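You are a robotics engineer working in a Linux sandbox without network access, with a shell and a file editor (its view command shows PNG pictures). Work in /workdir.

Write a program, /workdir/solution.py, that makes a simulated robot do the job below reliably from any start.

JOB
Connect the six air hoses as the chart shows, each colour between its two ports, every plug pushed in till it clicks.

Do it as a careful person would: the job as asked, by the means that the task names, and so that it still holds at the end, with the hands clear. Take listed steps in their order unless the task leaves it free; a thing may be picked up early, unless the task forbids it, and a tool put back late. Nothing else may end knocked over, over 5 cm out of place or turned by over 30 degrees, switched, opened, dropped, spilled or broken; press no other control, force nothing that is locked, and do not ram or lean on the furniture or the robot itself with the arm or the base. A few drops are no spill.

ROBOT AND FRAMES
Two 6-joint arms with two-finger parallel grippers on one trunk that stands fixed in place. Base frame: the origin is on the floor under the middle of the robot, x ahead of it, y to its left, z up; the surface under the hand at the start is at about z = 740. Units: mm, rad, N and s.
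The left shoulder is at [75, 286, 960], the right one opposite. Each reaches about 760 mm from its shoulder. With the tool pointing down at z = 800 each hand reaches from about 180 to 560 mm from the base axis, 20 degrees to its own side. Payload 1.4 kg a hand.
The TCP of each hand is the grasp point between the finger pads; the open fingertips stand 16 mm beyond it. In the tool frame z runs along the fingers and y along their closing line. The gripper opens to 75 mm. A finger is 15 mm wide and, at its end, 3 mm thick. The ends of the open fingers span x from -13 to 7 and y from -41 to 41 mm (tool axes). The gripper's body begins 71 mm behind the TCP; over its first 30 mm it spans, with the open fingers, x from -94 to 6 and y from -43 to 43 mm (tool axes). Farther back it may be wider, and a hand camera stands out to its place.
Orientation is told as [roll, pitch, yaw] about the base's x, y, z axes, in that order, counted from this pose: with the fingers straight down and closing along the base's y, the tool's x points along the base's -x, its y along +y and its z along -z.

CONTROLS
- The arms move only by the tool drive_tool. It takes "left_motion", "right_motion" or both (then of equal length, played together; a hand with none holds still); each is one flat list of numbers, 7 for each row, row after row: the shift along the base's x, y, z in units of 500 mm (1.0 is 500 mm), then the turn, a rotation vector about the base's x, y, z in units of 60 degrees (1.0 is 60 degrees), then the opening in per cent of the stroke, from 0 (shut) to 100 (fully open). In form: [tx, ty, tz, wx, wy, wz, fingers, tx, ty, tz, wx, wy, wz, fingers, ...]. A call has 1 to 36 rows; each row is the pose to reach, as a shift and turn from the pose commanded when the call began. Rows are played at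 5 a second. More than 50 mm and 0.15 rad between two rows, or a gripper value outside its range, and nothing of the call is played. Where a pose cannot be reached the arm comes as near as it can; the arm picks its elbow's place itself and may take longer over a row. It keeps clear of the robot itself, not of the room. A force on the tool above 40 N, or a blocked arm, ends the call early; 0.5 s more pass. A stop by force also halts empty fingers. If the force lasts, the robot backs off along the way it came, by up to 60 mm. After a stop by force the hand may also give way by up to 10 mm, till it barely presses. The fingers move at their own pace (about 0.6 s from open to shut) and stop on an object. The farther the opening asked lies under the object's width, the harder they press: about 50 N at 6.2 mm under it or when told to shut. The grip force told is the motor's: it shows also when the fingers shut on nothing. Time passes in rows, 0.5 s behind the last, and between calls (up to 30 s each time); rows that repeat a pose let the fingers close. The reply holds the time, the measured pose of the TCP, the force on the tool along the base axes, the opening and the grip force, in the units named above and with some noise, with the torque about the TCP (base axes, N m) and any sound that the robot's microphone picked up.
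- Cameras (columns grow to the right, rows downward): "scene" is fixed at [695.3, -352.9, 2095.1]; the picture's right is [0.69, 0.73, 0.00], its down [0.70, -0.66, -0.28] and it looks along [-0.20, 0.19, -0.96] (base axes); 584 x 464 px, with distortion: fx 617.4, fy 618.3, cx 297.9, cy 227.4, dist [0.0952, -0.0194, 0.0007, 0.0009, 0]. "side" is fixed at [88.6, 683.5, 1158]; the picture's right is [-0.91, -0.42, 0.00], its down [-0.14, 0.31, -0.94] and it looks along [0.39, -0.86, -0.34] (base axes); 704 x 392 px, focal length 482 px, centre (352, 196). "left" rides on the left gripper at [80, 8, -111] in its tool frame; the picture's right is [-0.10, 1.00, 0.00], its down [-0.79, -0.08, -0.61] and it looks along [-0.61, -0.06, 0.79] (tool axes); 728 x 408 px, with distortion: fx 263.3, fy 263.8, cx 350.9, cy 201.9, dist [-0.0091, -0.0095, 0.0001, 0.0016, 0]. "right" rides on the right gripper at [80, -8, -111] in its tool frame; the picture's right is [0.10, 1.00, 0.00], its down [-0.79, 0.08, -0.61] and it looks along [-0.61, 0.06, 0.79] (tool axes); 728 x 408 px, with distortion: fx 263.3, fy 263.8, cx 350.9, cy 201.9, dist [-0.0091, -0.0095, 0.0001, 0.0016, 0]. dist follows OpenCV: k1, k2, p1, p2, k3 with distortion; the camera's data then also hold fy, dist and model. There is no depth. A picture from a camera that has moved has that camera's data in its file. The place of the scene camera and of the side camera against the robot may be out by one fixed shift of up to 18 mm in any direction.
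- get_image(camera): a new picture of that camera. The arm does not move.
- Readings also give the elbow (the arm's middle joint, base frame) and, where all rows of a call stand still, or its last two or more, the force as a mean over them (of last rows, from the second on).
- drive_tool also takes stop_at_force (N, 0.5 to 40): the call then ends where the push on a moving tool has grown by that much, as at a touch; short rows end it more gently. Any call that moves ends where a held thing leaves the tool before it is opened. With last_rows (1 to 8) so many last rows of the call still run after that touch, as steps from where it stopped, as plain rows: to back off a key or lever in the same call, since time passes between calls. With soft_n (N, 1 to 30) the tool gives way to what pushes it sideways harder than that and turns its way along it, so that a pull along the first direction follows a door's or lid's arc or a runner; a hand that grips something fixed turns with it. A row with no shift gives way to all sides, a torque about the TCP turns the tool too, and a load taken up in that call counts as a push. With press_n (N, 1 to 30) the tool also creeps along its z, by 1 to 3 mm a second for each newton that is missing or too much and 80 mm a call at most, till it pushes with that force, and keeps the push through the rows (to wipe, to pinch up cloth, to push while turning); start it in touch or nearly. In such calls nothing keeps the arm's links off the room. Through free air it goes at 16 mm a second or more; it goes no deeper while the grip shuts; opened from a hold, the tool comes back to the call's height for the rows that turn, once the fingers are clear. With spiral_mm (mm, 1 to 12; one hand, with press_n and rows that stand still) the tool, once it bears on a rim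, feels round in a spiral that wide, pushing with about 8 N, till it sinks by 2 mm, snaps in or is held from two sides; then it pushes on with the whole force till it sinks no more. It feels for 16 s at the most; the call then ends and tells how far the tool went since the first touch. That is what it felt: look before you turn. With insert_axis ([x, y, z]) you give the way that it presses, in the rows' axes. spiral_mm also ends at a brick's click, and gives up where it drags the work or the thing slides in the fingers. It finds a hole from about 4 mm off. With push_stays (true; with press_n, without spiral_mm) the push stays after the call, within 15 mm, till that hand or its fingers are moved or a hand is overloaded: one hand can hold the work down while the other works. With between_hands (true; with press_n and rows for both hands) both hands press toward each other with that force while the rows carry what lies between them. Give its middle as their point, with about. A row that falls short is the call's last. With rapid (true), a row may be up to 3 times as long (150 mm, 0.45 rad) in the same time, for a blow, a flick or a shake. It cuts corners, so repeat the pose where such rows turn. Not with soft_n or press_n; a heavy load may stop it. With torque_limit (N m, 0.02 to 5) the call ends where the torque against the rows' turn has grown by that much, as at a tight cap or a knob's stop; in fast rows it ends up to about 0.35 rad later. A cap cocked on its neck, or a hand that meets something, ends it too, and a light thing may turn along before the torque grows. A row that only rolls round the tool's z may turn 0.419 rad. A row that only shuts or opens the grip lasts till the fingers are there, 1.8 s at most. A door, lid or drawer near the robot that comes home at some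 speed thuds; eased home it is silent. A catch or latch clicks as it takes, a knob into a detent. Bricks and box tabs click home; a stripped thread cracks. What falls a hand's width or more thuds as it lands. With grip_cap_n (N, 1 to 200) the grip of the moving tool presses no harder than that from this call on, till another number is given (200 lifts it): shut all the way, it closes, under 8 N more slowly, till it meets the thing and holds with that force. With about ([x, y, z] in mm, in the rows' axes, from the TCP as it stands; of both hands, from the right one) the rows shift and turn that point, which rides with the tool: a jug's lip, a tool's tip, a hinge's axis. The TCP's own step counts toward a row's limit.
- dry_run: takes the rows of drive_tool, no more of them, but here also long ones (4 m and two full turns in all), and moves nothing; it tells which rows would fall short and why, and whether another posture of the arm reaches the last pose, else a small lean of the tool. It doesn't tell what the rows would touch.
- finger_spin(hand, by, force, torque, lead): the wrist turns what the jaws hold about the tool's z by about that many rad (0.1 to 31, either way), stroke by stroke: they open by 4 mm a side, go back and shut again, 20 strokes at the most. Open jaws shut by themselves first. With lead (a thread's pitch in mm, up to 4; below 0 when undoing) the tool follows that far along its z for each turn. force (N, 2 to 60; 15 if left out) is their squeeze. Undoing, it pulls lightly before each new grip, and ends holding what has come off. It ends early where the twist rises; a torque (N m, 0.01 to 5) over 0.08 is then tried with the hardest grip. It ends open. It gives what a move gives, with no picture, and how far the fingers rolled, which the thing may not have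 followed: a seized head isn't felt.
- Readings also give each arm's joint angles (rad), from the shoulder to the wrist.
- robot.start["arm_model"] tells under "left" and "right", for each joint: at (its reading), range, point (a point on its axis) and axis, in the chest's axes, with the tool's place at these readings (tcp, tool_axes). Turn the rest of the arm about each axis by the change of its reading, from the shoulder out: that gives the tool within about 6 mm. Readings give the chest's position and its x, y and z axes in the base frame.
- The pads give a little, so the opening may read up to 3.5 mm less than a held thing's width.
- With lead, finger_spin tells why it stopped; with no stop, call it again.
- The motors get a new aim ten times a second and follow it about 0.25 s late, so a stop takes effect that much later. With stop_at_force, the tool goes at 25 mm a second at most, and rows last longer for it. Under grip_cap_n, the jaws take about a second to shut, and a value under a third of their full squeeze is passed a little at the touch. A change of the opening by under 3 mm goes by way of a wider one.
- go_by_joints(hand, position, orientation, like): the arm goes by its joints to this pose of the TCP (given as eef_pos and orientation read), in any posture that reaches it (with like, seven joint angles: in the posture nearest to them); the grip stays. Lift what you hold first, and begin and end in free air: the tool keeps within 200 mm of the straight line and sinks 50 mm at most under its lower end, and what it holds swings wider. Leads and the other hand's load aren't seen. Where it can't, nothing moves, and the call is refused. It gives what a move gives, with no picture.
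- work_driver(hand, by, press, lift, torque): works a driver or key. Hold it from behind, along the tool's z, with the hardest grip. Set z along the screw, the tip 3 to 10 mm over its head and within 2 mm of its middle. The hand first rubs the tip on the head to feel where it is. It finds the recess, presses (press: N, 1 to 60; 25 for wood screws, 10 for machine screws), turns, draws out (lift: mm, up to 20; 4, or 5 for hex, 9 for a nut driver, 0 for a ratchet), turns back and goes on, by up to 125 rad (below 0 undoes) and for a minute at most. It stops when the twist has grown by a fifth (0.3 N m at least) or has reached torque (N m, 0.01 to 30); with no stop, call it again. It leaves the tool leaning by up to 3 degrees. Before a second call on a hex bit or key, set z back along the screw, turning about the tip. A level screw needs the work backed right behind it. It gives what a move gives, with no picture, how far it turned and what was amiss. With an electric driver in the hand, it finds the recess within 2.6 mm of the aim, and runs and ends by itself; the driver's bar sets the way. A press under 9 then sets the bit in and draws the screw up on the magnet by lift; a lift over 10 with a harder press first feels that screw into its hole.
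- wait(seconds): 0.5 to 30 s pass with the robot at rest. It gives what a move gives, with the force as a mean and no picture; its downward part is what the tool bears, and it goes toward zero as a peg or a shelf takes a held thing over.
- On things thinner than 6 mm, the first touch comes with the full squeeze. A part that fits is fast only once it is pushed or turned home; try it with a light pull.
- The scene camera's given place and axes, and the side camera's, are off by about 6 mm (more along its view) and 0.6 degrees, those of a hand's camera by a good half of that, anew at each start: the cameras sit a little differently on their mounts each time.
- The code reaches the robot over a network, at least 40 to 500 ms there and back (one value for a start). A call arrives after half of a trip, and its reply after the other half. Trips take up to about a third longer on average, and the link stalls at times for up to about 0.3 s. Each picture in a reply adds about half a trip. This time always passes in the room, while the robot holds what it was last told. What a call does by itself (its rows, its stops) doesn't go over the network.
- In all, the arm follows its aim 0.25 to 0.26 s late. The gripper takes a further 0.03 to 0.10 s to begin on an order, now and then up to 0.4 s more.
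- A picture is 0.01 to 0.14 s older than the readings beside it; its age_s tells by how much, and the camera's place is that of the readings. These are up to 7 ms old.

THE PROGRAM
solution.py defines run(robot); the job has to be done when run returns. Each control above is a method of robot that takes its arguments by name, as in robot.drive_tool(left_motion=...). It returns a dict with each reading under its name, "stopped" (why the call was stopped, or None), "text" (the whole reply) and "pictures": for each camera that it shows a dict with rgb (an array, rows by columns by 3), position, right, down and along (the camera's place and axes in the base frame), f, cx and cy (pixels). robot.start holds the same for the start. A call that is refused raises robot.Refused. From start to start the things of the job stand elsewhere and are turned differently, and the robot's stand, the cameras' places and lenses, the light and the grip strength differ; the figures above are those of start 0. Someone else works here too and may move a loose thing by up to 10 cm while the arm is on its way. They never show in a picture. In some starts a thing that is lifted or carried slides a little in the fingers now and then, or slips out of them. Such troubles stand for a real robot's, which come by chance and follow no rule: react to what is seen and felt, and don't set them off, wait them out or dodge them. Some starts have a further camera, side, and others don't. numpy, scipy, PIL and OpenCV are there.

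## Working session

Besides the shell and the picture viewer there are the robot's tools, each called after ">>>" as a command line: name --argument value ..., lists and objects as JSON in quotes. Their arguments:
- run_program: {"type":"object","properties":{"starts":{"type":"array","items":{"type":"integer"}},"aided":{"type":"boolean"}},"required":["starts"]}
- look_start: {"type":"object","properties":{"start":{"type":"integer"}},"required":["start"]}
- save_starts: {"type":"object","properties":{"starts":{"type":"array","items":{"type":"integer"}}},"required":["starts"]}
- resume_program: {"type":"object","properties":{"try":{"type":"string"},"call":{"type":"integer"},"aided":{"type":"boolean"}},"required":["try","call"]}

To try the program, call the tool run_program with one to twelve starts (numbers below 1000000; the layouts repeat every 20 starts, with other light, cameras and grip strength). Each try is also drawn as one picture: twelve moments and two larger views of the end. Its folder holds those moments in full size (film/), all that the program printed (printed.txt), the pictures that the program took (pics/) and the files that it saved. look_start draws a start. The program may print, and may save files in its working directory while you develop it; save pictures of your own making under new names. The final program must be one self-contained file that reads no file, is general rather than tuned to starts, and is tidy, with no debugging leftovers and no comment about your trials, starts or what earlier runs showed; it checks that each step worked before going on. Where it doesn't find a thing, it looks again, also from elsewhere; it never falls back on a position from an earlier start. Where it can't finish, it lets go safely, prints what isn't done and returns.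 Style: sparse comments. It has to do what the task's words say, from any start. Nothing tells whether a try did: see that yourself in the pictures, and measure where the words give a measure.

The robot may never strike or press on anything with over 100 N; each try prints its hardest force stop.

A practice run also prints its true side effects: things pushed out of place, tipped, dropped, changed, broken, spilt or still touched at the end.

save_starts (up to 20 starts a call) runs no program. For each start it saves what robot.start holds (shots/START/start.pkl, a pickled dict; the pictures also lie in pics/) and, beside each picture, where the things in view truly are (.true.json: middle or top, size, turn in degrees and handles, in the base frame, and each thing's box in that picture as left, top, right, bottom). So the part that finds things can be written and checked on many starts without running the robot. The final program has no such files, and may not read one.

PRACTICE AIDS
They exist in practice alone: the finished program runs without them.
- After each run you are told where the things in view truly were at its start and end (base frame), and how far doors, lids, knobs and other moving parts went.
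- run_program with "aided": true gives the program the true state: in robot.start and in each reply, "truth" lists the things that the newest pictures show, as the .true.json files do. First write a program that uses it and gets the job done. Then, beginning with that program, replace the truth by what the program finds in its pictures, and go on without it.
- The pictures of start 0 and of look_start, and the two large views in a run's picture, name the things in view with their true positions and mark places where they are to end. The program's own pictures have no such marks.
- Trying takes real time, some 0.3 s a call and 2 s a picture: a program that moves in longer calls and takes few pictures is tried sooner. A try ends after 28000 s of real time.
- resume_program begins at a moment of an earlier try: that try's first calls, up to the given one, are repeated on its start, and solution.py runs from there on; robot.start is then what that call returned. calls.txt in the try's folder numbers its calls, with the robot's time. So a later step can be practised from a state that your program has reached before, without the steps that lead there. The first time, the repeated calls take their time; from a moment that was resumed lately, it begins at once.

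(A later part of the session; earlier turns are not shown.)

```bash
cd /workdir && cat src/a_geom.py src/b_rack.py
```

```text
"""Connects six air hoses. Places are in the rack frame: the origin is on the table under the
middle of the valve block's face, with x into the face, y to the left and z up (mm)."""
from itertools import permutations

import cv2
import numpy as np
from scipy import ndimage
from scipy.optimize import least_squares
from scipy.spatial.transform import Rotation

PORTS = {'AIR': 300, 'OUT': 235, 'IN': 155, 'P': 90, 'A': 54, 'B': 18, 'C': -18, 'D': -54, 'V': -90,
         'SHUT': -155, 'OPEN': -235, 'FEED': -300}
CHART = [('red', 'P', 'AIR'), ('blue', 'A', 'OUT'), ('black', 'B', 'IN'),
         ('blue', 'C', 'OPEN'), ('black', 'D', 'SHUT'), ('yellow', 'V', 'FEED')]
PARTNER = {port: other for _, *ports in CHART for port, other in permutations(ports)}
PORT_Z, HOLE_Z = 43.5, 45.
RADIUS, BODY, NOSE, TAIL = 7., 15., 27., 21.
DOWN = np.diag([-1., 1., -1.])
EX, EY, EZ = np.eye(3)


def rot(vector):
    return Rotation.from_rotvec(vector).as_matrix()


def turn_of(matrix):
    return Rotation.from_matrix(matrix).as_rotvec()


def unit(vector):
    return vector / np.linalg.norm(vector, axis=-1, keepdims=True)


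def skew(v):
    return np.array([[0, -v[2], v[1]], [v[2], 0, -v[0]], [-v[1], v[0], 0]])


def peak(score):
    """Value, column and row of a map's maximum, to a fraction of a cell; None at the rim."""
    _, value, _, (u, v) = cv2.minMaxLoc(score)
    if not (0 < u < score.shape[1] - 1 and 0 < v < score.shape[0] - 1):
        return None
    return value, u + vertex(*score[v, u - 1:u + 2]), v + vertex(*score[v - 1:v + 2, u])


def vertex(a, b, c):
    return float((a - c) / (2 * min(a - 2 * b + c, -1e-9)))


class View:
    """A picture with its camera's place p and axes R (columns: right, down, along)."""

    def __init__(self, picture):
        self.rgb = picture['rgb'].astype(np.float32)
        self.p = np.array(picture['position'], float)
        u, _, vt = np.linalg.svd(np.array([picture[k] for k in ('right', 'down', 'along')], float).T)
        self.R = u @ vt
        self.K = np.array([[picture['f'], 0, picture['cx']], [0, picture.get('fy', picture['f']), picture['cy']],
                           [0, 0, 1.]])
        self.dist = np.array(picture.get('dist', np.zeros(5)), float)

    def pixels(self, q):
        depth = np.maximum(q[..., 2], 1e-3)
        x, y = q[..., 0] / depth, q[..., 1] / depth
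        k1, k2, p1, p2, k3 = self.dist
        r2 = np.minimum(x * x + y * y, 3.2)
        gain = 1 + r2 * (k1 + r2 * (k2 + r2 * k3))
        far = np.where(r2 < 3.2, 1., 0.)
        u = x * gain + far * (2 * p1 * x * y + p2 * (r2 + 2 * x * x))
        v = y * gain + far * (p1 * (r2 + 2 * y * y) + 2 * p2 * x * y)
        return np.stack([self.K[0, 0] * u + self.K[0, 2], self.K[1, 1] * v + self.K[1, 2]], -1)

    def project(self, points):
        return self.pixels((np.asarray(points, float) - self.p) @ self.R)

    def rays(self, uv):
        flat = cv2.undistortPoints(np.asarray(uv, float).reshape(-1, 1, 2), self.K, self.dist).reshape(-1, 2)
        return np.c_[flat, np.ones(len(flat))] @ self.R.T

    def inside(self, uv, margin=0):
        h, w = self.rgb.shape[:2]
        return (uv[..., 0] > margin) & (uv[..., 0] < w - 1 - margin) & (uv[..., 1] > margin) & (uv[..., 1] < h - 1 - margin)

    def sample(self, uv, image=None):
        image = self.rgb if image is None else image
        flat = np.clip(uv, -50, 2000).astype(np.float32).reshape(-1, 2)
        grid = np.pad(flat, ((0, -len(flat) % 256), (0, 0))).reshape(-1, 256, 2)
        out = cv2.remap(image, grid, None, cv2.INTER_LINEAR)
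        return out.reshape((-1,) + image.shape[2:])[:len(flat)].reshape(uv.shape[:-1] + image.shape[2:])

    def grid(self, corner, across, down, width, height):
        u, v = np.meshgrid(np.arange(width), np.arange(height))
        return self.project(np.asarray(corner, float) + u[..., None] * across + v[..., None] * down)

    def face(self, y, z, half_w, half_h, scale, x=0.):
        """The upright plane at x round (y, z), seen square on, with scale cells to the mm."""
        return self.sample(self.grid([x, y + half_w, z + half_h], -EY / scale, -EZ / scale,
                                     int(2 * half_w * scale) + 1, int(2 * half_h * scale) + 1))


GREY, BLUE, GREEN, YELLOW = (105, 103, 92), (35, 75, 120), (40, 85, 45), (165, 142, 20)
BLOCKS = [('SUPPLY', 300, 50, 47, GREY), ('PUSHER', 195, 112, 53, BLUE), ('VALVES', 0, 220, 53, GREY),
          ('GATE', -195, 112, 34.5, GREEN), ('VACUUM', -300, 50, 47.5, YELLOW)]
LETTERING = {'AIR': (23, 9), 'OUT': (26, 8.6), 'IN': (12.3, 9), 'P': (7.7, 9), 'A': (9.2, 9), 'B': (8.3, 9),
             'C': (9, 9.2), 'D': (8.5, 9), 'V': (9, 9), 'SHUT': (25.5, 7), 'OPEN': (25.7, 7), 'FEED': (25.5, 7.4)}
LABEL_Z, PLATE_Z = PORT_Z + 21, PORT_Z - 27.2
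DOT_X, DOT_Z, FOOT_X = 19.3, 97.3, -5.


def paint_rack():
    """The rack's front at 4 cells to the mm, from y = 340 and z = 90."""
    y, z = np.meshgrid(340 - np.arange(2721) / 4, 90 - np.arange(361) / 4)
    front = np.zeros(y.shape + (3,), np.float32) + 90

    def box(yc, zc, w, h):
        return (abs(y - yc) <= w / 2) & (abs(z - zc) <= h / 2)

    def write(text, yc, zc, w, h, colour):
        ink = np.zeros((140, 110 * len(text)), np.uint8)
        cv2.putText(ink, text, (10, 115), cv2.FONT_HERSHEY_SIMPLEX, 4, 255, 16)
        left, top, cols, rows = cv2.boundingRect(ink)
        area = box(yc, zc, w, h)
        ink = cv2.resize(ink[top:top + rows, left:left + cols], (area.any(0).sum(), area.any(1).sum()),
                         interpolation=cv2.INTER_AREA).reshape(-1, 1) / 255
        front[area] = front[area] * (1 - ink) + ink * colour

    for name, yc, width, plate, colour in BLOCKS:
        front[box(yc, 40, width, 68)] = colour
        front[box(yc, PLATE_Z, plate, 11.5)] = 28
        write(name, yc, PLATE_Z, plate - 5, 7.3, 105)
    for name, yc in PORTS.items():
        front[box(yc, LABEL_Z, 30, 13.2)] = (120, 117, 106) if len(name) == 1 else (135, 132, 120)
        write(name, yc, LABEL_Z, *LETTERING[name], 25)
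        radius = np.hypot(y - yc, z - PORT_Z)
        front[(radius > 7.7) & (radius < 10.5)] = (140, 112, 50)
        front[radius < 4] = 42
    return cv2.GaussianBlur(front, (0, 0), 2.6)


class Rack:
    """Finds where a hand camera stands from the rings, labels, valve dots and feet of the rack."""

    def __init__(self):
        front = paint_rack()
        spots = [(name, y, PORT_Z, 12, 12) for name, y in PORTS.items()]
        spots += [(None, y, LABEL_Z, *((8, 6) if len(name) == 1 else (15, 8))) for name, y in PORTS.items()]
        spots += [(None, y, PLATE_Z, int(plate / 2) + 2, 8) for _, y, _, plate, _ in BLOCKS]
        self.marks = []
        for port, y, z, w, h in spots:
            patch = cv2.getRectSubPix(front, (8 * w + 1, 8 * h + 1), ((340 - y) * 4., (90 - z) * 4.))
            self.marks.append((port, y, z, w, h, {1: patch[::4, ::4].copy(), 2: patch[::2, ::2].copy()}))
        self.filled = set()

    def visible(self):
        return [m for m in self.marks if m[0] not in self.filled]

    def bareness(self, views, port):
        """How well the port's ring and hole show where a seated plug would hide them; 0 if out of sight."""
        _, yc, zc, w, h, patch = next(mark for mark in self.marks if mark[0] == port)
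        y, z = np.meshgrid(np.arange(w, -w - .1, -.5), np.arange(h, -h - .1, -.5) + zc - HOLE_Z)
        matches = []
        for view in views:
            uv = view.project([[0, yc + 9, zc], [0, yc - 9, zc], [0, yc, zc - 10]])
            if view.placed and abs(view.p[1] - yc) < 260 and view.inside(uv, 4).all() and view.sample(uv, view.free).min() > .9:
                lean = (view.p[1:] - [yc, HOLE_Z]) / view.p[0]
                hidden = np.min([np.hypot(y - x * lean[0], z - x * lean[1]) for x in range(1, 28, 2)], 0) < RADIUS - 1.5
                seen, drawn = (a[hidden] - a[hidden].mean(0) for a in (view.face(yc, zc, w, h, 2), patch[2]))
                matches.append((seen * drawn).sum() / np.sqrt(((seen ** 2 + 9).sum()) * (drawn ** 2).sum()))
        return max(matches, default=0)

    def vote(self, view, reach):
        """Shifts and rolls the camera to where most marks match; reach is how far off it may be."""
        side, up = int(reach) + 8, int(min(reach, 45)) + 8
        scales = np.arange(.84, 1.2, .04) if reach > 60 else np.arange(.96, 1.05, .04) if reach > 15 else [1.]
        rolls = np.arange(-.09, .1, .03) if reach > 60 else [-.03, 0., .03] if reach > 15 else [0.]
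        pad_w, pad_h = (110, 55) if reach > 60 else (25, 15) if reach > 15 else (0, 0)
        maps = []
        for _, y, z, w, h, patch in self.visible():
            if abs(y - view.p[1]) < 300 + reach:
                seen = view.face(y, z, w + side + pad_w, h + up + pad_h, 1)
                score = cv2.matchTemplate(seen + np.random.rand(*seen.shape).astype(np.float32), patch[1],
                                          cv2.TM_CCOEFF_NORMED)
                score = np.clip(score - .45, 0, 1)
                maps.append((y - view.p[1], z - PORT_Z, cv2.GaussianBlur(cv2.dilate(score, np.ones((5, 7))), (0, 0), 1.5)))
        best = (0, 0, 0, 1, 0)
        for scale in scales:
            for roll in rolls:
                total = np.zeros((2 * up + 1, 2 * side + 1), np.float32)
                for y, z, score in maps:
                    u = int(np.clip(round(pad_w - (scale - 1) * y + roll * z), 0, 2 * pad_w))
                    v = int(np.clip(round(pad_h - (scale - 1) * z - roll * y), 0, 2 * pad_h))
                    total += score[v:v + 2 * up + 1, u:u + 2 * side + 1]
                _, value, _, (u, v) = cv2.minMaxLoc(total)
                best = max(best, (value, side - u, up - v, scale, roll))
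        value, dy, dz, scale, roll = best
        if value > .5:
            seen = np.array([0, view.p[1] + dy, PORT_Z + dz])
            back = rot(-roll * EX)
            view.p = np.array([0, view.p[1], PORT_Z]) + back @ (view.p - seen) / scale
            view.R = back @ view.R

    def measure(self, view, reach):
        """Marks found within reach of where they should show: points, pixels and weights."""
        found = []
        for port, y, z, w, h, patch in self.visible():
            corners = view.project([[0, y + w, z], [0, y - w, z]])
            if not view.inside(corners, 2).all() or np.linalg.norm(corners[0] - corners[1]) < .9 * w:
                continue
            hit = peak(cv2.matchTemplate(view.face(y, z, w + reach, h + reach, 2), patch[2], cv2.TM_CCOEFF_NORMED))
            if hit and hit[0] > .62:
                weight = (5 if port else 2.5) * min(1, .3 + (hit[0] - .62) * 3.5)
                found.append(([0, y, z], view.project([0, y + reach - hit[1] / 2, z + reach - hit[2] / 2]),
                              np.eye(2) * weight))
        if reach > 4:
            return found
        orange = cv2.GaussianBlur(view.rgb[..., 0] - 1.3 * view.rgb[..., 1], (0, 0), 1)
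        for name, y in PORTS.items():
            uv = view.project([DOT_X, y, DOT_Z])
            if len(name) == 1 and view.inside(uv, 7):
                u, v = np.round(uv).astype(int)
                hit = peak(orange[v - 5:v + 6, u - 5:u + 6].copy())
                if hit and hit[0] > 12:
                    found.append(([DOT_X, y, DOT_Z], [u - 5 + hit[1], v - 5 + hit[2]], np.eye(2) * 2.5))
        for y in (300, 225, 165, 80, 27, -27, -80, -165, -225, -300):
            ends = view.project([[FOOT_X, y + 12, 0], [FOOT_X, y - 12, 0]])
            if not view.inside(ends, 6).all():
                continue
            strip = np.median(view.face(y, 0, 12, 5, 2, FOOT_X).sum(2), 1)
            slope = ndimage.gaussian_filter1d(strip, 1, order=1)
            k = 3 + np.argmax(slope[3:-3])
            if strip[-3] > 1.8 * strip[2:6].min() + 10 and slope[k] >= slope[k - 1:k + 2].max():
                along = unit(ends[0] - ends[1])
                found.append(([FOOT_X, y, 0], view.project([FOOT_X, y, 5 - (k + vertex(*slope[k - 1:k + 2])) / 2]),
                              np.array([[along[1], -along[0]], [0, 0]]) * 2.5))
        return found

    def locate(self, view, spread, reach):
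        """Corrects the view's pose, given its covariance (shift, turn); gives the picture's information."""
        p0, R0 = view.p.copy(), view.R.copy()
        prior = np.linalg.cholesky(np.linalg.inv(spread)).T
        self.vote(view, reach)
        change = np.r_[view.p - p0, turn_of(view.R @ R0.T)]
        for window in (9, 6, 3, 3) if reach > 15 else (5, 3):
            found = self.measure(view, window)
            if len(found) < 2:
                break
            points, seen, weights = (np.array(a, float) for a in zip(*found))

            def misses(d):
                return np.einsum('nij,nj->ni', weights, view.pixels((points - p0 - d[:3]) @ rot(d[3:]) @ R0) - seen)

            for soft in (6, 2):
                gain = 1 / np.sqrt(1 + (misses(change) ** 2).sum(1, keepdims=True) / (soft * window / 2) ** 2)
                change = least_squares(lambda d: np.r_[(misses(d) * gain).ravel(), prior @ d], change, method='lm').x
            good = np.linalg.norm(misses(change), axis=1) < 3.5
            view.p, view.R = p0 + change[:3], rot(change[3:]) @ R0
        else:
            if good.sum() >= (15 if reach > 60 else 10 if reach > 15 else 5) and good.mean() > .5:
                fit = least_squares(lambda d: np.r_[misses(d)[good].ravel(), prior @ d], change, method='lm')
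                view.p, view.R = p0 + fit.x[:3], rot(fit.x[3:]) @ R0
                view.marks = points[good], seen[good], weights[good]
                return fit.jac[:-6].T @ fit.jac[:-6]
        view.p, view.R, view.marks = p0, R0, None
        return None
```

```bash
cd /workdir && cat src/c_sight.py src/c_trace.py
```

```text
COLOURS = ('red', 'blue', 'black', 'yellow')
FINGER_TIP = np.array([6., 1.6, 15.5])
FINGER = [np.array([[7, 0, 16], [7, 3, 16], [-9, 0, 16], [-9, 3, 16], [7, 0, -15], [7, 8.5, -15], [-32, 0, -15]]),
          np.array([[7, 0, -15], [7, 8.5, -15], [-32, 0, -15], [7, 0, -50], [7, 23, -50], [-58, 0, -48]]),
          np.array([[7, 0, -50], [7, 23, -50], [-58, 0, -48], [-94, 0, -56], [7, 25, -80], [7, 0, -80], [-94, 25, -80]])]


def finger_tips(view, mount):
    """Sides (+1, -1) and pixels of the fingertips that show clearly against a light ground."""
    tips = []
    for side in (1, -1):
        corner = view.p + view.axes @ ([FINGER_TIP[0], side * view.width / 2 + 12, -2] - mount)
        across, down = -view.axes[:, 1] / 5, view.axes[:, 2] / 5
        light = view.sample(view.grid(corner, across, down, 121, 161)).max(2)
        dark, ground = np.percentile(light, 3), np.median(light[-40:])
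        parts, _ = ndimage.label(light < (dark + ground) / 2)
        top = np.bincount(parts[10, 25:96], minlength=2)[1:]
        if ground < 1.5 * dark or not top.any():
            continue
        finger = parts == top.argmax() + 1
        row = np.flatnonzero(finger.sum(1) >= 4).max()
        if 25 < row < 150 and 2.2 < finger[row - 9:row - 3].sum() / 30 < 4.2:
            column = np.nonzero(finger[row - 6:row + 1])[1].mean()
            tips.append((side, view.project(corner + column * across + (row + .5) * down)))
    return tips


def paint_colours(view):
    """Adds maps of each hose colour, of brass, and of what the fingers leave free."""
    free = np.ones(view.rgb.shape[:2], np.uint8)
    for side in (1, -1):
        for part in FINGER:
            uv = view.project(view.tcp + ((part + [0, view.width / 2, 0]) * [1, side, 1]) @ view.axes.T)
            cv2.fillConvexPoly(free, cv2.convexHull(np.round(uv).astype(np.int32)), 0)
    view.free = cv2.erode(free, np.ones((4, 4))).astype(np.float32)
    smooth = cv2.GaussianBlur(view.rgb, (0, 0), .7)
    uv = view.grid([-15, 480, 0], -8 * EY, -6 * EX, 121, 40)
    table = view.sample(uv, smooth)[view.inside(uv) & (view.sample(uv, view.free) > .9)]
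    table = table[table.min(1) > .55 * table.max(1)]
    if len(table) < 20:
        table = smooth.reshape(-1, 3)
    table = np.median(table[table.sum(1) >= np.median(table.sum(1))], 0)
    r, g, b = np.moveaxis(smooth / table, 2, 0)
    ground = cv2.morphologyEx(cv2.resize(np.minimum(r, b), None, fx=.25, fy=.25, interpolation=cv2.INTER_AREA),
                              cv2.MORPH_CLOSE, np.ones((15, 15)))
    ground = cv2.resize(cv2.GaussianBlur(np.clip(ground, .55, 1.15), (0, 0), 2), r.shape[::-1])
    maps = {'red': (r - np.maximum(g, b)) / (r + .1), 'blue': (b - r) / (b + .1),
            'yellow': (np.minimum(r, g) - b) / (g + .1)}
    maps = {k: np.clip((m - .12) / .42, 0, 1) for k, m in maps.items()}
    maps['brass'] = np.clip(((np.minimum(r, 1.25 * g) - b) / (r + .1) - .1) / .33, 0, 1)
    tinted = np.maximum.reduce([maps['red'], maps['blue'], maps['brass']])
    maps['black'] = np.clip((.68 - np.maximum.reduce([r, g, b]) / ground) / .28, 0, 1) * (1 - tinted)
    maps['light'] = g / ground
    for colour in COLOURS:
        maps['not ' + colour] = np.maximum.reduce([maps[other] for other in COLOURS if other != colour])
    view.maps = {k: m.astype(np.float32) for k, m in maps.items()}
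    return view


def heading(yaw, tilt=0.):
    return np.stack(np.broadcast_arrays(np.cos(yaw) * np.cos(tilt), np.sin(yaw) * np.cos(tilt), np.sin(tilt)), -1)


def plug_probes():
    """Rows of: along, sideways, shift by the slant of view, part (body, brass, collar), wanted, weight."""
    rows = [(s, w, 0, 0, 1, 1.) for s in (-8, -2, 4, 10) for w in (-5.3, 0, 5.3)]
    rows += [(s, w, 0, 0, 0, 1.) for s in (-10, -3, 4, 11) for w in (-8.7, 8.7)]
    for w in (-4.5, 0, 4.5):
        bulge = np.sqrt(RADIUS ** 2 - w * w)
        rows += [(BODY - 1.8, w, bulge, 0, 1, 1.), (-BODY + 1.8, w, 4.5 if w == 0 else 0, 0, 1, .7)]
    rows += [(BODY + 3, w, 5, 0, 0, 1.5) for w in (-5.5, 5.5)]
    rows += [(BODY + 2, 0, RADIUS, 1, 1, 2.5), (NOSE - 2, 0, 1, 1, 1, 2.5), (NOSE + 3, 0, 2, 1, 0, 1.5)]
    rows += [(-BODY - 2.5, w, 3, 2, 0, 1.5) for w in (-1.3, 1.3)]
    rows += [(s, 0, 0, 0, 1, 1.2) for s in (-TAIL - 3, -TAIL - 8)]
    rows += [(-TAIL - 2, w, -4, 0, 0, 1.) for w in (-6, 6)]
    return np.array(rows, float).T


PROBES, TILT_BIAS = plug_probes(), .045


def plug_fit(view, colour, poses, excuse):
    """Evidence and weight of evidence for plugs at poses (x, y, z of the body's middle, yaw, tilt).
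    Parts behind hoses of other colours are excused by the given share."""
    along, sideways, slant, part, wanted, weight = PROBES
    axis = heading(poses[:, 3], poses[:, 4] - TILT_BIAS)
    ray = unit(poses[:, :3] - view.p)
    side = np.cross(axis, ray)
    sine = np.maximum(np.linalg.norm(side, axis=1, keepdims=True), .3)
    lean = (axis * ray).sum(1, keepdims=True) / sine
    reach = along + slant * np.maximum(lean, 0)
    uv = view.project(poses[:, None, :3] + reach[..., None] * axis[:, None] + sideways[:, None] * (side / sine)[:, None])
    value = view.sample(uv, view.maps[colour])
    value[:, part == 1] = view.sample(uv[:, part == 1], view.maps['brass'])
    weights = weight * view.sample(uv, view.free) * view.inside(uv)
    weights[:, (part == 1) & (wanted == 1)] *= np.clip((2.3 - lean) / .8, 0, 1)
    if excuse:
        weights *= 1 - excuse * wanted * view.sample(uv, view.maps['not ' + colour]) * (1 - value)
    return (weights * np.where(wanted, 2 * value - 1, 1 - 2 * value)).sum(1), weights.sum(1)


def plug_score(views, colour, poses, excuse=0.):
    fits = np.array([plug_fit(view, colour, poses, excuse) for view in views])
    return fits[:, 0].sum(0) / (fits[:, 1].sum(0) + 6)


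class Plug:
    """A plug or, with no score, the piece of its hose that lies so far behind it."""

    def __init__(self, colour, pose, score=1., behind=0.):
        pose = np.array(pose, float)
        if pose[2] < RADIUS + 1 and abs(pose[4]) < .1:
            pose[2], pose[4] = RADIUS, 0
        self.colour, self.pose, self.score, self.behind = colour, pose, score, behind
        self.p, self.axis = pose[:3], heading(pose[3], pose[4])

    def at(self, along):
        return self.p + np.multiply.outer(along, self.axis)


def seated(port):
    return Plug(next(line[0] for line in CHART if port in line), [-BODY - .5, PORTS[port], HOLE_Z, 0, 0])


def fit_plug(views, colour, pose, spread, excuse=.4):
    """The best plug near the given pose; spread tells how far each of its numbers may be off."""
    draw = np.random.default_rng(0)
    mean, shape = np.array(pose, float), np.diag(spread) * .8
    for _ in range(7):
        poses = mean + draw.normal(size=(260, 5)) @ shape
        poses[:, 2] = np.maximum(poses[:, 2], RADIUS - .7)
        cost = .004 * (((poses - pose) / spread) ** 2).sum(1)
        cost += .004 * np.maximum(RADIUS - 1 - poses[:, 2] + BODY * abs(poses[:, 4]), 0) ** 2
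        cost += .03 * np.tanh((poses[:, 2] - RADIUS) / 4) ** 2 + .03 * np.tanh(poses[:, 4] / .15) ** 2
        best = poses[np.argsort(cost - plug_score(views, colour, poses, excuse))[:30]]
        mean = best.mean(0)
        shape = np.linalg.cholesky(1.6 * np.cov(best.T) + 1e-3 * np.diag(spread) ** 2).T
    return Plug(colour, mean, plug_score(views, colour, mean[None], excuse)[0])


def find_plugs(views, colours=COLOURS):
    """Loose plugs on the table before the rack, best first."""
    plugs = []
    disc = cv2.getStructuringElement(cv2.MORPH_ELLIPSE, (5, 5)).astype(np.float32)
    yaws = np.radians(np.arange(-180, 180, 12))
    for colour in colours:
        starts = []
        for view in views:
            uv = view.grid([-14, view.p[1] + 380, RADIUS], -2 * EY, -2 * EX, 381, 116)
            thick = cv2.filter2D(view.sample(uv, view.maps[colour] * view.free), -1, disc / disc.sum())
            bare = cv2.blur(view.sample(uv, (view.maps['light'] > .75).astype(np.float32)), (25, 25))
            rows, columns = np.nonzero((thick > .8) & (bare > .2) & (abs(view.p[1] + 380 - 2 * np.arange(381)) < 500))
            if not len(rows):
                continue
            poses = np.zeros((len(rows), len(yaws), 5))
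            poses[..., 0], poses[..., 1] = (-14 - 2 * rows)[:, None], (view.p[1] + 380 - 2 * columns)[:, None]
            poses[..., 2], poses[..., 3] = RADIUS, yaws
            poses = poses.reshape(-1, 5)
            scores = np.concatenate([plug_score([view], colour, poses[k:k + 2000]) for k in range(0, len(poses), 2000)])
            for _ in range(8):
                k = scores.argmax()
                if scores[k] < .38:
                    break
                starts.append((scores[k], view, poses[k]))
                scores[(np.linalg.norm(poses[:, :2] - poses[k, :2], axis=1) < 12) & (np.cos(poses[:, 3] - poses[k, 3]) > .6)] = -1
        found = []
        for _, view, pose in sorted(starts, key=lambda s: -s[0]):
            raised = np.tile(pose, (20, 1))
            raised[:, :3] += np.outer(np.arange(20) * 2.5, (view.p - pose[:3]) / (view.p[2] - RADIUS))
            pose = raised[np.argmax(plug_score(views, colour, raised) - .004 * np.arange(20))]
            if not any(np.linalg.norm(p.p - pose[:3]) < 5 and p.axis @ heading(pose[3]) > .9 for p in found):
                found.append(fit_plug(views, colour, pose, [3, 3, 3, .15, .1 + (pose[2] - RADIUS) / 150]))
        plugs += found
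    kept = []
    for plug in sorted(plugs, key=lambda p: -p.score):
        if plug.score > .35 and not any(p.colour == plug.colour and np.linalg.norm(p.p - plug.p) < 11.5 for p in kept):
            kept.append(plug)
    return kept


HOSE, STEP = 350., 5.


def hose_match(views, colour, points, yaws):
    """How well each point shows a thin hose of this colour, or another that may hide it; at most 1."""
    side = 6 * heading(yaws + np.pi / 2)
    match, weight = .12, .3
    for view in views:
        uv = view.project([points, points + side, points - side])
        core, *flanks = view.sample(uv, view.maps[colour])
        hidden = view.sample(uv[0], view.maps['not ' + colour]) * (1 - core)
        sight = view.sample(uv[0], view.free) * view.inside(uv[0])
        match, weight = match + sight * (core + .45 * hidden - .5 * np.minimum(*flanks)), weight + sight
    return match / weight


def trace(views, plug, length):
    """Beam search along the plug's hose; per step the places (x, y, z, yaw), their costs and parents."""
    bends, rises = (a.ravel() for a in np.meshgrid(np.radians([0, -8, 8, -18, 18, -32, 32]), [0, -1.8, 1.8]))
    effort = 2.2 * bends ** 2 + .04 * abs(rises)
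    beam, cost, lately = np.r_[plug.at(-TAIL), plug.pose[3] + np.pi][None], np.zeros(1), np.zeros(1)
    steps = [(beam, cost, None)]
    for _ in range(int(length / STEP)):
        parent = np.repeat(np.arange(len(beam)), len(bends))
        yaw = (beam[:, 3:] + bends).ravel()
        points = beam[parent, :3] + STEP * heading(yaw)
        points[:, 2] = np.clip((beam[:, 2:3] + rises).ravel(), 3, 75)
        miss = 1 - hose_match(views, plug.colour, points, yaw)
        total, lately = (cost[:, None] + effort).ravel() + miss + 3 * (points[:, 0] > -2), .75 * lately[parent] + miss
        order = np.argsort(total + 3 * lately)
        cells = np.round(np.c_[points[order] / [2.5, 2.5, 3.6], yaw[order] / .25]).astype(int) @ [1, 500, 250000, 25000000]
        keep = order[np.sort(np.unique(cells, return_index=True)[1])[:520]]
        keep = keep[np.argsort(total[keep])]
        beam, cost, lately = np.c_[points[keep], yaw[keep]], total[keep], lately[keep]
        steps.append((beam, cost, parent[keep]))
    return steps


def course(steps, index=0):
    """The places along one traced way, from the plug on."""
    places = []
    for beam, _, parent in steps[::-1]:
        places.append(beam[index])
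        index = None if parent is None else parent[index]
    return np.array(places[::-1])


def link_cost(steps, other):
    """Mean cost of the best traced way that ends in the other plug, with its step and place in the beam."""
    best = (np.inf, 0, 0)
    for k in range(int(.9 * HOSE / STEP), len(steps)):
        beam, cost, _ = steps[k]
        miss = np.linalg.norm((beam[:, :3] - other.at(-TAIL)) * [1, 1, .5], axis=1) / STEP
        total = (cost + 2.2 * miss + 4 * (1 - np.cos(beam[:, 3] - other.pose[3]))) / k + ((k * STEP - HOSE) / 70) ** 2
        best = min(best, (total.min(), k, total.argmin()))
    return best
```

```bash
cd /workdir && cat src/d_hand.py; cat dbg.py; cat rl.sh; cat dev.py; bash rl.sh 014
```

```text
RACK_GUESS = np.array([525., 0, 740])
STROKE, TRUNK_X = 75., 168.
CAMERA_BACK = np.array([[104, -35, -111], [104, 35, -111]])
STIFFNESS = np.array([240, 240, 240, 26, 15, 15]) * 1e3
SLACK = np.array([.8, .8, 1.3, .002, .004, .002])


def attitude(pitch, yaw=0., roll=0.):
    """Tool axes with the fingers leaning forward by pitch; degrees."""
    return rot(np.radians(yaw) * EZ) @ rot(np.radians(roll) * EX) @ rot(-np.radians(pitch) * EY) @ DOWN


class Arm:
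    """The chain of one arm's joints, in the base frame."""

    def __init__(self, model, chest):
        self.turning = [any(axis) for axis in model['axis']]
        self.axes, self.pivots, self.rest, self.limits = (np.array(model[k], float)[self.turning]
                                                          for k in ('axis', 'point', 'at', 'range'))
        self.tcp, self.tool_axes, self.chest = np.array(model['tcp']), np.array(model['tool_axes']).T, np.array(chest)

    def chain(self, angles):
        """The tool's place and axes, and its shift and turn for a turn of each joint."""
        R, t, axes, pivots = np.eye(3), self.chest, [], []
        for axis, pivot, step in zip(self.axes, self.pivots, rot(self.axes * (angles - self.rest)[:, None])):
            axes.append(R @ axis)
            pivots.append(R @ pivot + t)
            R = R @ step
            t = pivots[-1] - R @ pivot
        p = R @ self.tcp + t
        return p, R @ self.tool_axes, np.c_[np.cross(axes, p - pivots), axes].T

    def solve(self, angles, shift, turn):
        """Joint angles that shift and turn the tool so from the given ones, and by how much they miss."""
        p, R, J = self.chain(angles)
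        goal, weight = (p + shift, turn @ R), np.r_[1, 1, 1, 200, 200, 200]
        for _ in range(40):
            miss = np.r_[goal[0] - p, turn_of(goal[1] @ R.T)] * weight
            if np.linalg.norm(miss) < .1:
                break
            A = J * weight[:, None]
            step = np.linalg.solve(A.T @ A + 200 * np.eye(6), A.T @ miss)
            angles = np.clip(angles + step * min(1, .3 / abs(step).max()), *(self.limits + [.05, -.05]).T)
            p, R, J = self.chain(angles)
        return angles, np.linalg.norm(miss)


class Hand:
    """One arm with its camera. A Kalman filter learns from each picture how far its readings are off."""

    def __init__(self, robot, side, rack):
        self.robot, self.side, self.rack = robot, side, rack
        self.sign = 1 if side == 'left' else -1
        self.reply = robot.start
        self.arm = Arm(robot.start['arm_model'][side], robot.start['chest position'])
        self.aim = self.read()
        self.opening = STROKE
        self.snapped = self.popped = False
        view = View(robot.start['pictures'][side])
        self.told_mount = self.aim[1].T @ (view.p - self.aim[0])
        self.mount_axes = self.aim[1].T @ view.R
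        self.mount = self.told_mount.copy()
        # rack origin, joint offsets, sag, camera seat (shift, turn) and the slack of the present pose
        self.error = np.zeros(24)
        self.spread = np.diag(np.r_[40, 120, 3, [.025] * 6, [.02] * 3, [3.] * 3, [.006] * 3, SLACK] ** 2)
        self.seen_from = self.aim[0]
        self.lost = True

    def read(self):
        return (np.array(self.reply[self.side + '_eef_pos'], float),
                Rotation.from_euler('xyz', self.reply[self.side + '_orientation']).as_matrix() @ DOWN)

    @property
    def angles(self):
        return np.array(self.reply[self.side + '_joint angles'], float)[self.arm.turning]

    @property
    def width(self):
        return self.reply[self.side + '_gripper_width']

    @property
    def force(self):
        return np.array(self.reply[self.side + '_contact_force'], float)

    def slopes(self, angles):
        """How the camera's shift and turn depend on the error terms."""
        _, R, J = self.arm.chain(angles)
        J[:3] -= skew(R @ self.told_mount) @ J[3:]
        return np.c_[np.eye(6)[:, :3], J, (J * -J[2] / 300)[:, 1:4], np.kron(np.eye(2), R), np.eye(6)]

    def true_pose(self, p, R, angles):
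        d = self.slopes(angles) @ self.error
        axes = rot(d[3:]) @ R
        return p + R @ self.told_mount - RACK_GUESS + d[:3] - axes @ self.mount, axes

    def pose(self):
        """Where the tool truly is, as well as that is known."""
        return self.true_pose(*self.read(), self.angles)

    def reading_for(self, p, R):
        """The reading at which the tool would truly have this pose, and by how much the arm falls short."""
        (aim_p, aim_R), angles, short = self.read(), self.angles, 0.
        for last in (False, True):
            true_p, true_R = self.true_pose(aim_p, aim_R, angles)
            aim_p, aim_R = aim_p + p - true_p, R @ true_R.T @ aim_R
            if not last:
                angles, short = self.arm.solve(angles, p - true_p, R @ true_R.T)
        return (aim_p, aim_R), short

    def reaches(self, p, R, spare=8.):
        outward = unit((p + RACK_GUESS - self.arm.pivots[1] - self.arm.chest) * [1, 1, 0])
        (aim, axes), short = self.reading_for(p + spare * outward, R)
        camera = aim - spare * outward + CAMERA_BACK @ axes.T
        return short < 1 and ((camera[:, 0] > TRUNK_X) | (abs(camera[:, 1]) > 280)).all()

    def loosen(self, share):
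        keep = np.r_[np.ones(18), np.full(6, np.sqrt(1 - share))]
        self.error *= keep
        self.spread = self.spread * np.outer(keep, keep) + np.diag(np.r_[np.zeros(18), share * SLACK ** 2])

    def look(self):
        """A picture, placed in the rack frame, with the tool's pose as tcp and axes."""
        view = View(self.robot.get_image(camera=self.side)['pictures'][self.side])
        here = self.read()[0]
        self.loosen(min(1, .15 + np.linalg.norm(here - self.seen_from) / 100))
        self.seen_from = here
        J = self.slopes(self.angles)
        d, doubt = J @ self.error, J @ self.spread @ J.T
        p0, R0 = view.p, view.R = view.p - RACK_GUESS + d[:3], rot(d[3:]) @ view.R
        rough = np.sqrt(doubt[3:, 3:].trace()) > .012
        known = self.rack.locate(view, doubt, 190 if self.lost else 25 if rough else 4)
        if known is None and not self.lost and not rough:
            known = self.rack.locate(view, doubt, 25)
        if known is not None:
            gain = self.spread @ J.T @ np.linalg.inv(doubt)
            self.error += gain @ np.r_[view.p - p0, turn_of(view.R @ R0.T)]
            self.spread -= gain @ (doubt - np.linalg.inv(np.linalg.inv(doubt) + known)) @ gain.T
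            self.lost = False
        view.placed = known is not None
        view.axes = view.R @ self.mount_axes.T
        view.tcp = view.p - view.axes @ self.mount
        view.width = self.width
        return paint_colours(view)

    def drive(self, aims, opening=None, step=40., hold=0, **options):
        """Plays rows through the aims, which are poses in the readings' terms; False if it was stopped."""
        if opening is not None:
            self.opening = opening
        path, (p0, R0) = [], self.aim
        for p, R in aims:
            turn = turn_of(R @ R0.T)
            count = max(1, int(np.ceil(max(np.linalg.norm(p - p0) / step, np.linalg.norm(turn) / .13))))
            path += [(p0 + (p - p0) * k / count, rot(turn * k / count) @ R0) for k in range(1, count + 1)]
            p0, R0 = p, R
        path += path[-1:] * hold
        for first in range(0, len(path), 36):
            rows = [np.r_[(p - self.aim[0]) / 500, turn_of(R @ self.aim[1].T) * 3 / np.pi, self.opening / STROKE * 100]
                    for p, R in path[first:first + 36]]
            self.reply = self.robot.drive_tool(**{self.side + '_motion': np.ravel(rows).tolist()}, **options)
            self.aim = path[first + len(rows) - 1]
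            heard = ' '.join(line for line in self.reply['text'].splitlines() if line.startswith('heard'))
            self.snapped |= 'snap' in heard or 'click' in heard
            self.popped |= 'pop' in heard
            if self.reply['stopped']:
                self.aim = self.read()
                return False
        return True

    def lag(self):
        p, R = self.read()
        return np.r_[self.aim[0] - p, turn_of(self.aim[1] @ R.T)]

    def go(self, *poses, **options):
        return self.drive([self.reading_for(p, R)[0] for p, R in poses], **options)

    def fly(self, *poses, **options):
        """Goes through free air, where a large lag can only mean that the aim was lost track of."""
        for _ in range(3):
            arrived = self.go(*poses, **options)
            if arrived and np.linalg.norm(self.lag() * [1, 1, 1, 200, 200, 200]) < 10:
                return True
            self.aim, poses = self.read(), poses[-1:]
        return False

    def steered(self, p, R):
        """The aim that brings the tool to a near pose if it goes on trailing as it does now."""
        true_p, true_R = self.pose()
        return self.aim[0] + p - true_p, R @ true_R.T @ self.aim[1]

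    def steer(self, p, R, step=6., **options):
        return self.drive([self.steered(p, R)], step=step, **options)

    def shift(self, by, **options):
        return self.drive([(self.aim[0] + by, self.aim[1])], **options)

    def grip(self, opening):
        return self.drive([self.aim], opening=opening, hold=1)

    def loaded(self, aim, force, at):
        """The aim that keeps the soft arm at the given one while a point of the tool pushes with force."""
        _, R, J = self.arm.chain(self.angles)
        give = J @ (J.T @ np.r_[force, np.cross(R @ at, force)] / STIFFNESS)
        return aim[0] + give[:3], rot(give[3:]) @ aim[1]

    def gauge_fingers(self, views):
        """Finds the camera's seat on the hand from where the fingertips show."""
        tips = [(view, side, uv) for view in views for side, uv in finger_tips(view, self.mount)]
        if len(tips) < 3 or np.ptp([side * view.width / 2 for view, side, _ in tips]) < 50:
            return False

        def misses(mount):
            return np.ravel([view.pixels(((FINGER_TIP + [0, view.width / 2, 0]) * [1, side, 1] - mount) @ self.mount_axes) - uv
                             for view, side, uv in tips])

        fit = least_squares(lambda m: np.r_[misses(m), (m - self.told_mount) / 15], self.mount, loss='soft_l1', f_scale=.4)
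        if np.sort(abs(misses(fit.x)))[max(5, len(tips) * 3 // 2 - 1)] > 1.:
            return False
        self.mount = fit.x
        return True


import pickle, time
LOG = []; DR = []
_out = open('debug.txt', 'w')
_print = print
def print(*a):
    _print(*a, file=_out, flush=True)
    if not str(a[0]).startswith((' ', 'R')): _print(*a)
np.set_printoptions(precision=2, suppress=True, linewidth=200)
def rpy(R): return np.degrees(Rotation.from_matrix(R @ DOWN).as_euler('xyz'))
_look, _drive = Hand.look, Hand.drive
_log = open('log.pkl', 'wb')
def keep(d): pickle.dump(d, _log); _log.flush(); LOG.append(0)
def look(self, *a, **k):
    t = time.process_time()
    v = _look(self, *a, **k)
    keep(dict(n=len(LOG), side=self.side, rgb=cv2.imencode('.png', v.rgb.astype(np.uint8))[1], view={k: x for k, x in v.__dict__.items() if k not in ('rgb', 'maps', 'free')}, mount=self.mount.copy(),
                    reply={k: x for k, x in self.reply.items() if k not in ('pictures', 'arm_model')}, filled=set(self.rack.filled), error=self.error.copy(), tag=TAG[0], truth=TRUTH[0]))
    print('  look', len(LOG) - 1, 'call', CALLS[0], self.side, 'marks', None if v.marks is None else len(v.marks[0]), 'tcp', v.tcp, rpy(v.axes), 'slack', self.error[18:21], self.error[21:] * 57.3, 'cpu %.1f' % (time.process_time() - t))
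    return v
def drive(self, aims, *a, **k):
    ok = _drive(self, aims, *a, **k)
    r = self.reply; p, R = self.pose()
    extra = [l for l in r['text'].split('\n') if not l.startswith(('left_', 'right_', 'chest', 'clock', 'left joints', 'right joints', 'stop'))]
    print('  drive call', CALLS[0], 't=%.1f' % r['clock'], self.side, 'at', p, rpy(R), 'lag', self.lag()[:3], self.lag()[3:] * 57.3, 'F', self.force, 'w', self.width, r[self.side + '_finger_force'], k or '', (r['stopped'] or '')[:90], extra or '')
    return ok
Hand.look, Hand.drive = look, drive
TAG = ['']; CALLS = [0]; TRUTH = [None]
class Spy:
    def __init__(s, r): s._r = r
    def __getattr__(s, n):
        f = getattr(s._r, n)
        if n not in ('drive_tool', 'get_image', 'wait', 'dry_run', 'go_by_joints'): return f
        def g(**k):
            out = f(**k); CALLS[0] += 1
            if out.get('truth'): TRUTH[0] = out['truth']
            if out.get('clock', 0) > 1600: raise SystemError('dev time cap')
            return out
        return g
_run = run
def run(robot):
    try:
        _run(Spy(robot))
    finally:
        import resource; print(' rss', resource.getrusage(0).ru_maxrss // 1024, 'cpu', time.process_time())
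for d in runs/$1_start*; do echo -n "${d#runs/}: "; grep "^R " $d/debug.txt 2>/dev/null | awk '{ if ($2=="later"||$2=="unseen") printf "[%s %s %s] ", $2, $4, ($2=="later"?$NF:""); else if ($2=="bare"||$2=="still"||$2=="stands") printf "[%s %s] ", $2, $NF; else { t=$0; sub(/.*t=/,"",t); printf "%s%s:%s%s%s%s ", ($6=="move"?"mv-":""), $2, $5, (index($0,"MISSED")?"?":index($0,"FAILED")?"!":""), (index($0,"POP")?"POP":""), (index($0,"FAILED")||$6=="move"?"@" t+0:"") } }'; echo; done
import glob, pickle, time, json, sys
for f in sorted(glob.glob('/workdir/src/*.py')): exec(compile(open(f).read(), f, 'exec'))
np.set_printoptions(precision=2,suppress=True,linewidth=180)
def save(name, im, k=1):
    im=np.clip(im,0,255).astype(np.uint8)
    if k!=1: im=cv2.resize(im,None,fx=k,fy=k,interpolation=cv2.INTER_CUBIC if k>1 else cv2.INTER_AREA)
    cv2.imwrite('/workdir/v/'+name+'.png', im[:,:,::-1] if im.ndim==3 else im)
def tile(ims,n):
    h=max(i.shape[0] for i in ims); w=max(i.shape[1] for i in ims)
    ims=[np.pad(i,((0,h-i.shape[0]),(0,w-i.shape[1]),(0,0))) for i in ims]
    while len(ims)%n: ims.append(np.zeros_like(ims[0]))
    return np.vstack([np.hstack(ims[i:i+n]) for i in range(0,len(ims),n)])
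class Lazy(View):
    def __getattr__(s,k):
        if k!='rgb': raise AttributeError(k)
        s.rgb=cv2.imdecode(s.log['rgb'],1).astype(np.float32); return s.rgb
def load(run):
    f=open(f'/workdir/runs/{run}/log.pkl','rb'); L=[]; out=[]
    try:
        while True: L.append(pickle.load(f))
    except Exception: pass
    if isinstance(L[0],list): L=L[0]
    for l in L:
        v=Lazy.__new__(Lazy); v.__dict__.update(l['view']); v.log=l; out.append(v)
    return out
def up(v): return np.ascontiguousarray(v.rgb[::-1,::-1])
def draw(v,plugs,k=2):
    im=cv2.resize(np.clip(v.rgb,0,255).astype(np.uint8),None,fx=k,fy=k,interpolation=cv2.INTER_CUBIC)
    T=[]
    for p in plugs:
        u=(v.project(p.at(np.array([-TAIL,0,NOSE])))+.5)*k-.5; u=[tuple(int(round(a)) for a in b) for b in u]
        cv2.line(im,u[0],u[2],(0,255,0),1); cv2.circle(im,u[2],2,(255,0,255),-1); T.append((u[1],'%.2f'%p.score))
    im=np.ascontiguousarray(im[::-1,::-1])
    for u,t in T: cv2.putText(im,t,(im.shape[1]-u[0]+8,im.shape[0]-u[1]),0,.45,(255,255,255))
    return im
def truth_plugs(T):
    out=[]
    for t in (T['things'] if isinstance(T,dict) else T):
        if 'plug' in t['name']:
            yaw=np.radians(t['yaw']+90); tl=np.radians(t['tilt']); a=np.array([np.cos(yaw)*np.sin(tl),np.sin(yaw)*np.sin(tl),np.cos(tl)])
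            out.append((t['name'].split()[0],np.array(t['centre']),a))
    return out
def origin_of(V):
    "rack origin in the base frame from seated plugs"
    P=np.array([c for v in V[-8:] for n,c,a in truth_plugs(v.log['truth']) if abs(c[2]-785)<1.1 and abs(a[0])>.99])
    best=max((sum(min(abs(c[1]-y0-p) for p in PORTS.values())<1.6 for c in P),y0) for y0 in [c[1]-p for c in P for p in PORTS.values() if abs(c[1]-p)<115])
    d=[c[1]-min(PORTS.values(),key=lambda p:abs(c[1]-best[1]-p)) for c in P]
    return np.array([np.median(P[:,0])+11.3,np.median(d),740])
def held_truth(v,org):
    T=v.log['truth']
    if not T: return None
    c=[(np.linalg.norm(c-org-v.tcp),n,c-org,a) for n,c,a in truth_plugs(T)]
    if not c: return None
    d,n,c,a=min(c,key=lambda x:x[0])
    if d>25: return None
    if a@v.axes[:,0]>0: a=-a
    mid=c-3.3*a
    return n,v.axes.T@(mid-v.tcp),v.axes.T@a
014_start60: SHUT:0.0 D:0.5 OPEN:1.3 C:3.2 [later 'A', 6.0] IN:4.9 mv-B:17.1?@308 mv-B:17.3@353 mv-B:18.1@394 mv-B:16.8@432 B:0.0 AIR:0.0 P:0.0 V:0.3!@599 A:4.4 mv-OUT:8.3@687 OUT:0.0 V:0.3 mv-FEED:19.1?@807 mv-FEED:9.9?@834 mv-FEED:11.1@881 mv-FEED:23.1?@913 FEED:6.5?@941 mv-FEED:25.5?@970 FEED:24.0?@997 mv-FEED:24.4?@1026 FEED:12.8?@1053 FEED:11.8?@1080 FEED:19.3?@1108 FEED:18.9?@1134 mv-FEED:22.2?@1162 
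014_start61: OPEN:3.4?@73 OUT:0.0 A:0.0 [later 'B', 11.9] P:0.0 AIR:4.8 D:0.5 mv-SHUT:12.5@323 SHUT:0.0 [later 'V', 9.0] OPEN:7.2 C:0.7 IN:0.7 B:0.0 FEED:8.3 V:1.6 
014_start62: SHUT:0.0 D:0.0 C:0.0 OPEN:0.1 IN:0.0 B:0.2 P:0.0 AIR:0.0 V:0.0 FEED:0.8 A:0.1 mv-OUT:8.3@610 mv-OUT:11.5@649 mv-OUT:14.9@690 mv-OUT:17.9@729 mv-OUT:22.2@770 mv-OUT:25.2@808 OUT:0.0 
014_start65: OUT:0.0 A:0.0 B:-0.0 IN:0.0 C:0.0 OPEN:0.0 P:-0.0 AIR:0.3 D:0.0 SHUT:9.7?@541 mv-SHUT:11.0@587 SHUT:0.3 V:0.2 FEED:2.4 
014_start70: OUT:0.0 A:0.0 IN:0.8 B:1.1 C:0.0 OPEN:0.0 P:0.0 AIR:0.4 [later 'D', 9.7] V:0.0 FEED:7.1 mv-D:8.8@549 SHUT:0.0 D:6.1 
014_start73: SHUT:0.1 D:0.5 [later 'C', 7.1] IN:0.0 B:3.6?@183 B:7.1 A:0.0 OUT:0.0 P:0.0 AIR:1.7 FEED:0.0 V:4.7 C:6.2 mv-OPEN:16.7@495 OPEN:-0.0 
014_start75: SHUT:0.0 D:0.0 FEED:0.0 V:4.7!@189 V:1.8 OPEN:1.1 C:8.4 IN:0.4 mv-B:19.2@383 B:3.1 A:0.5 OUT:0.2 P:0.0 AIR:0.0 
014_start76: IN:0.0 B:0.6 SHUT:-0.0 mv-D:9.7@227 D:1.0 OPEN:0.0 C:0.5 OUT:0.0 A:5.1 P:-0.0 AIR:0.1 V:0.0 FEED:1.4 
014_start78: OUT:0.0 A:0.0 B:0.0 IN:-0.0 C:0.0!@258 P:0.0 AIR:1.3 SHUT:0.0 mv-D:8.8@414 D:0.4 FEED:0.0 V:0.2 mv-OPEN:12.4@594 C:0.0 mv-OPEN:16.3@672 mv-OPEN:18.1@717 mv-OPEN:23.2@766 OPEN:4.7?@797 OPEN:4.8!@839 OPEN:3.8?@865 OPEN:9.4?@894 OPEN:6.5?@922 OPEN:7.1?@946 mv-OPEN:24.1@989 OPEN:20.5 
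014_start79: C:0.0 OPEN:0.0 SHUT:0.0 D:0.0 IN:0.0 B:0.0 A:0.9 OUT:6.6 P:0.0 AIR:1.9 V:0.0 FEED:2.9 
```

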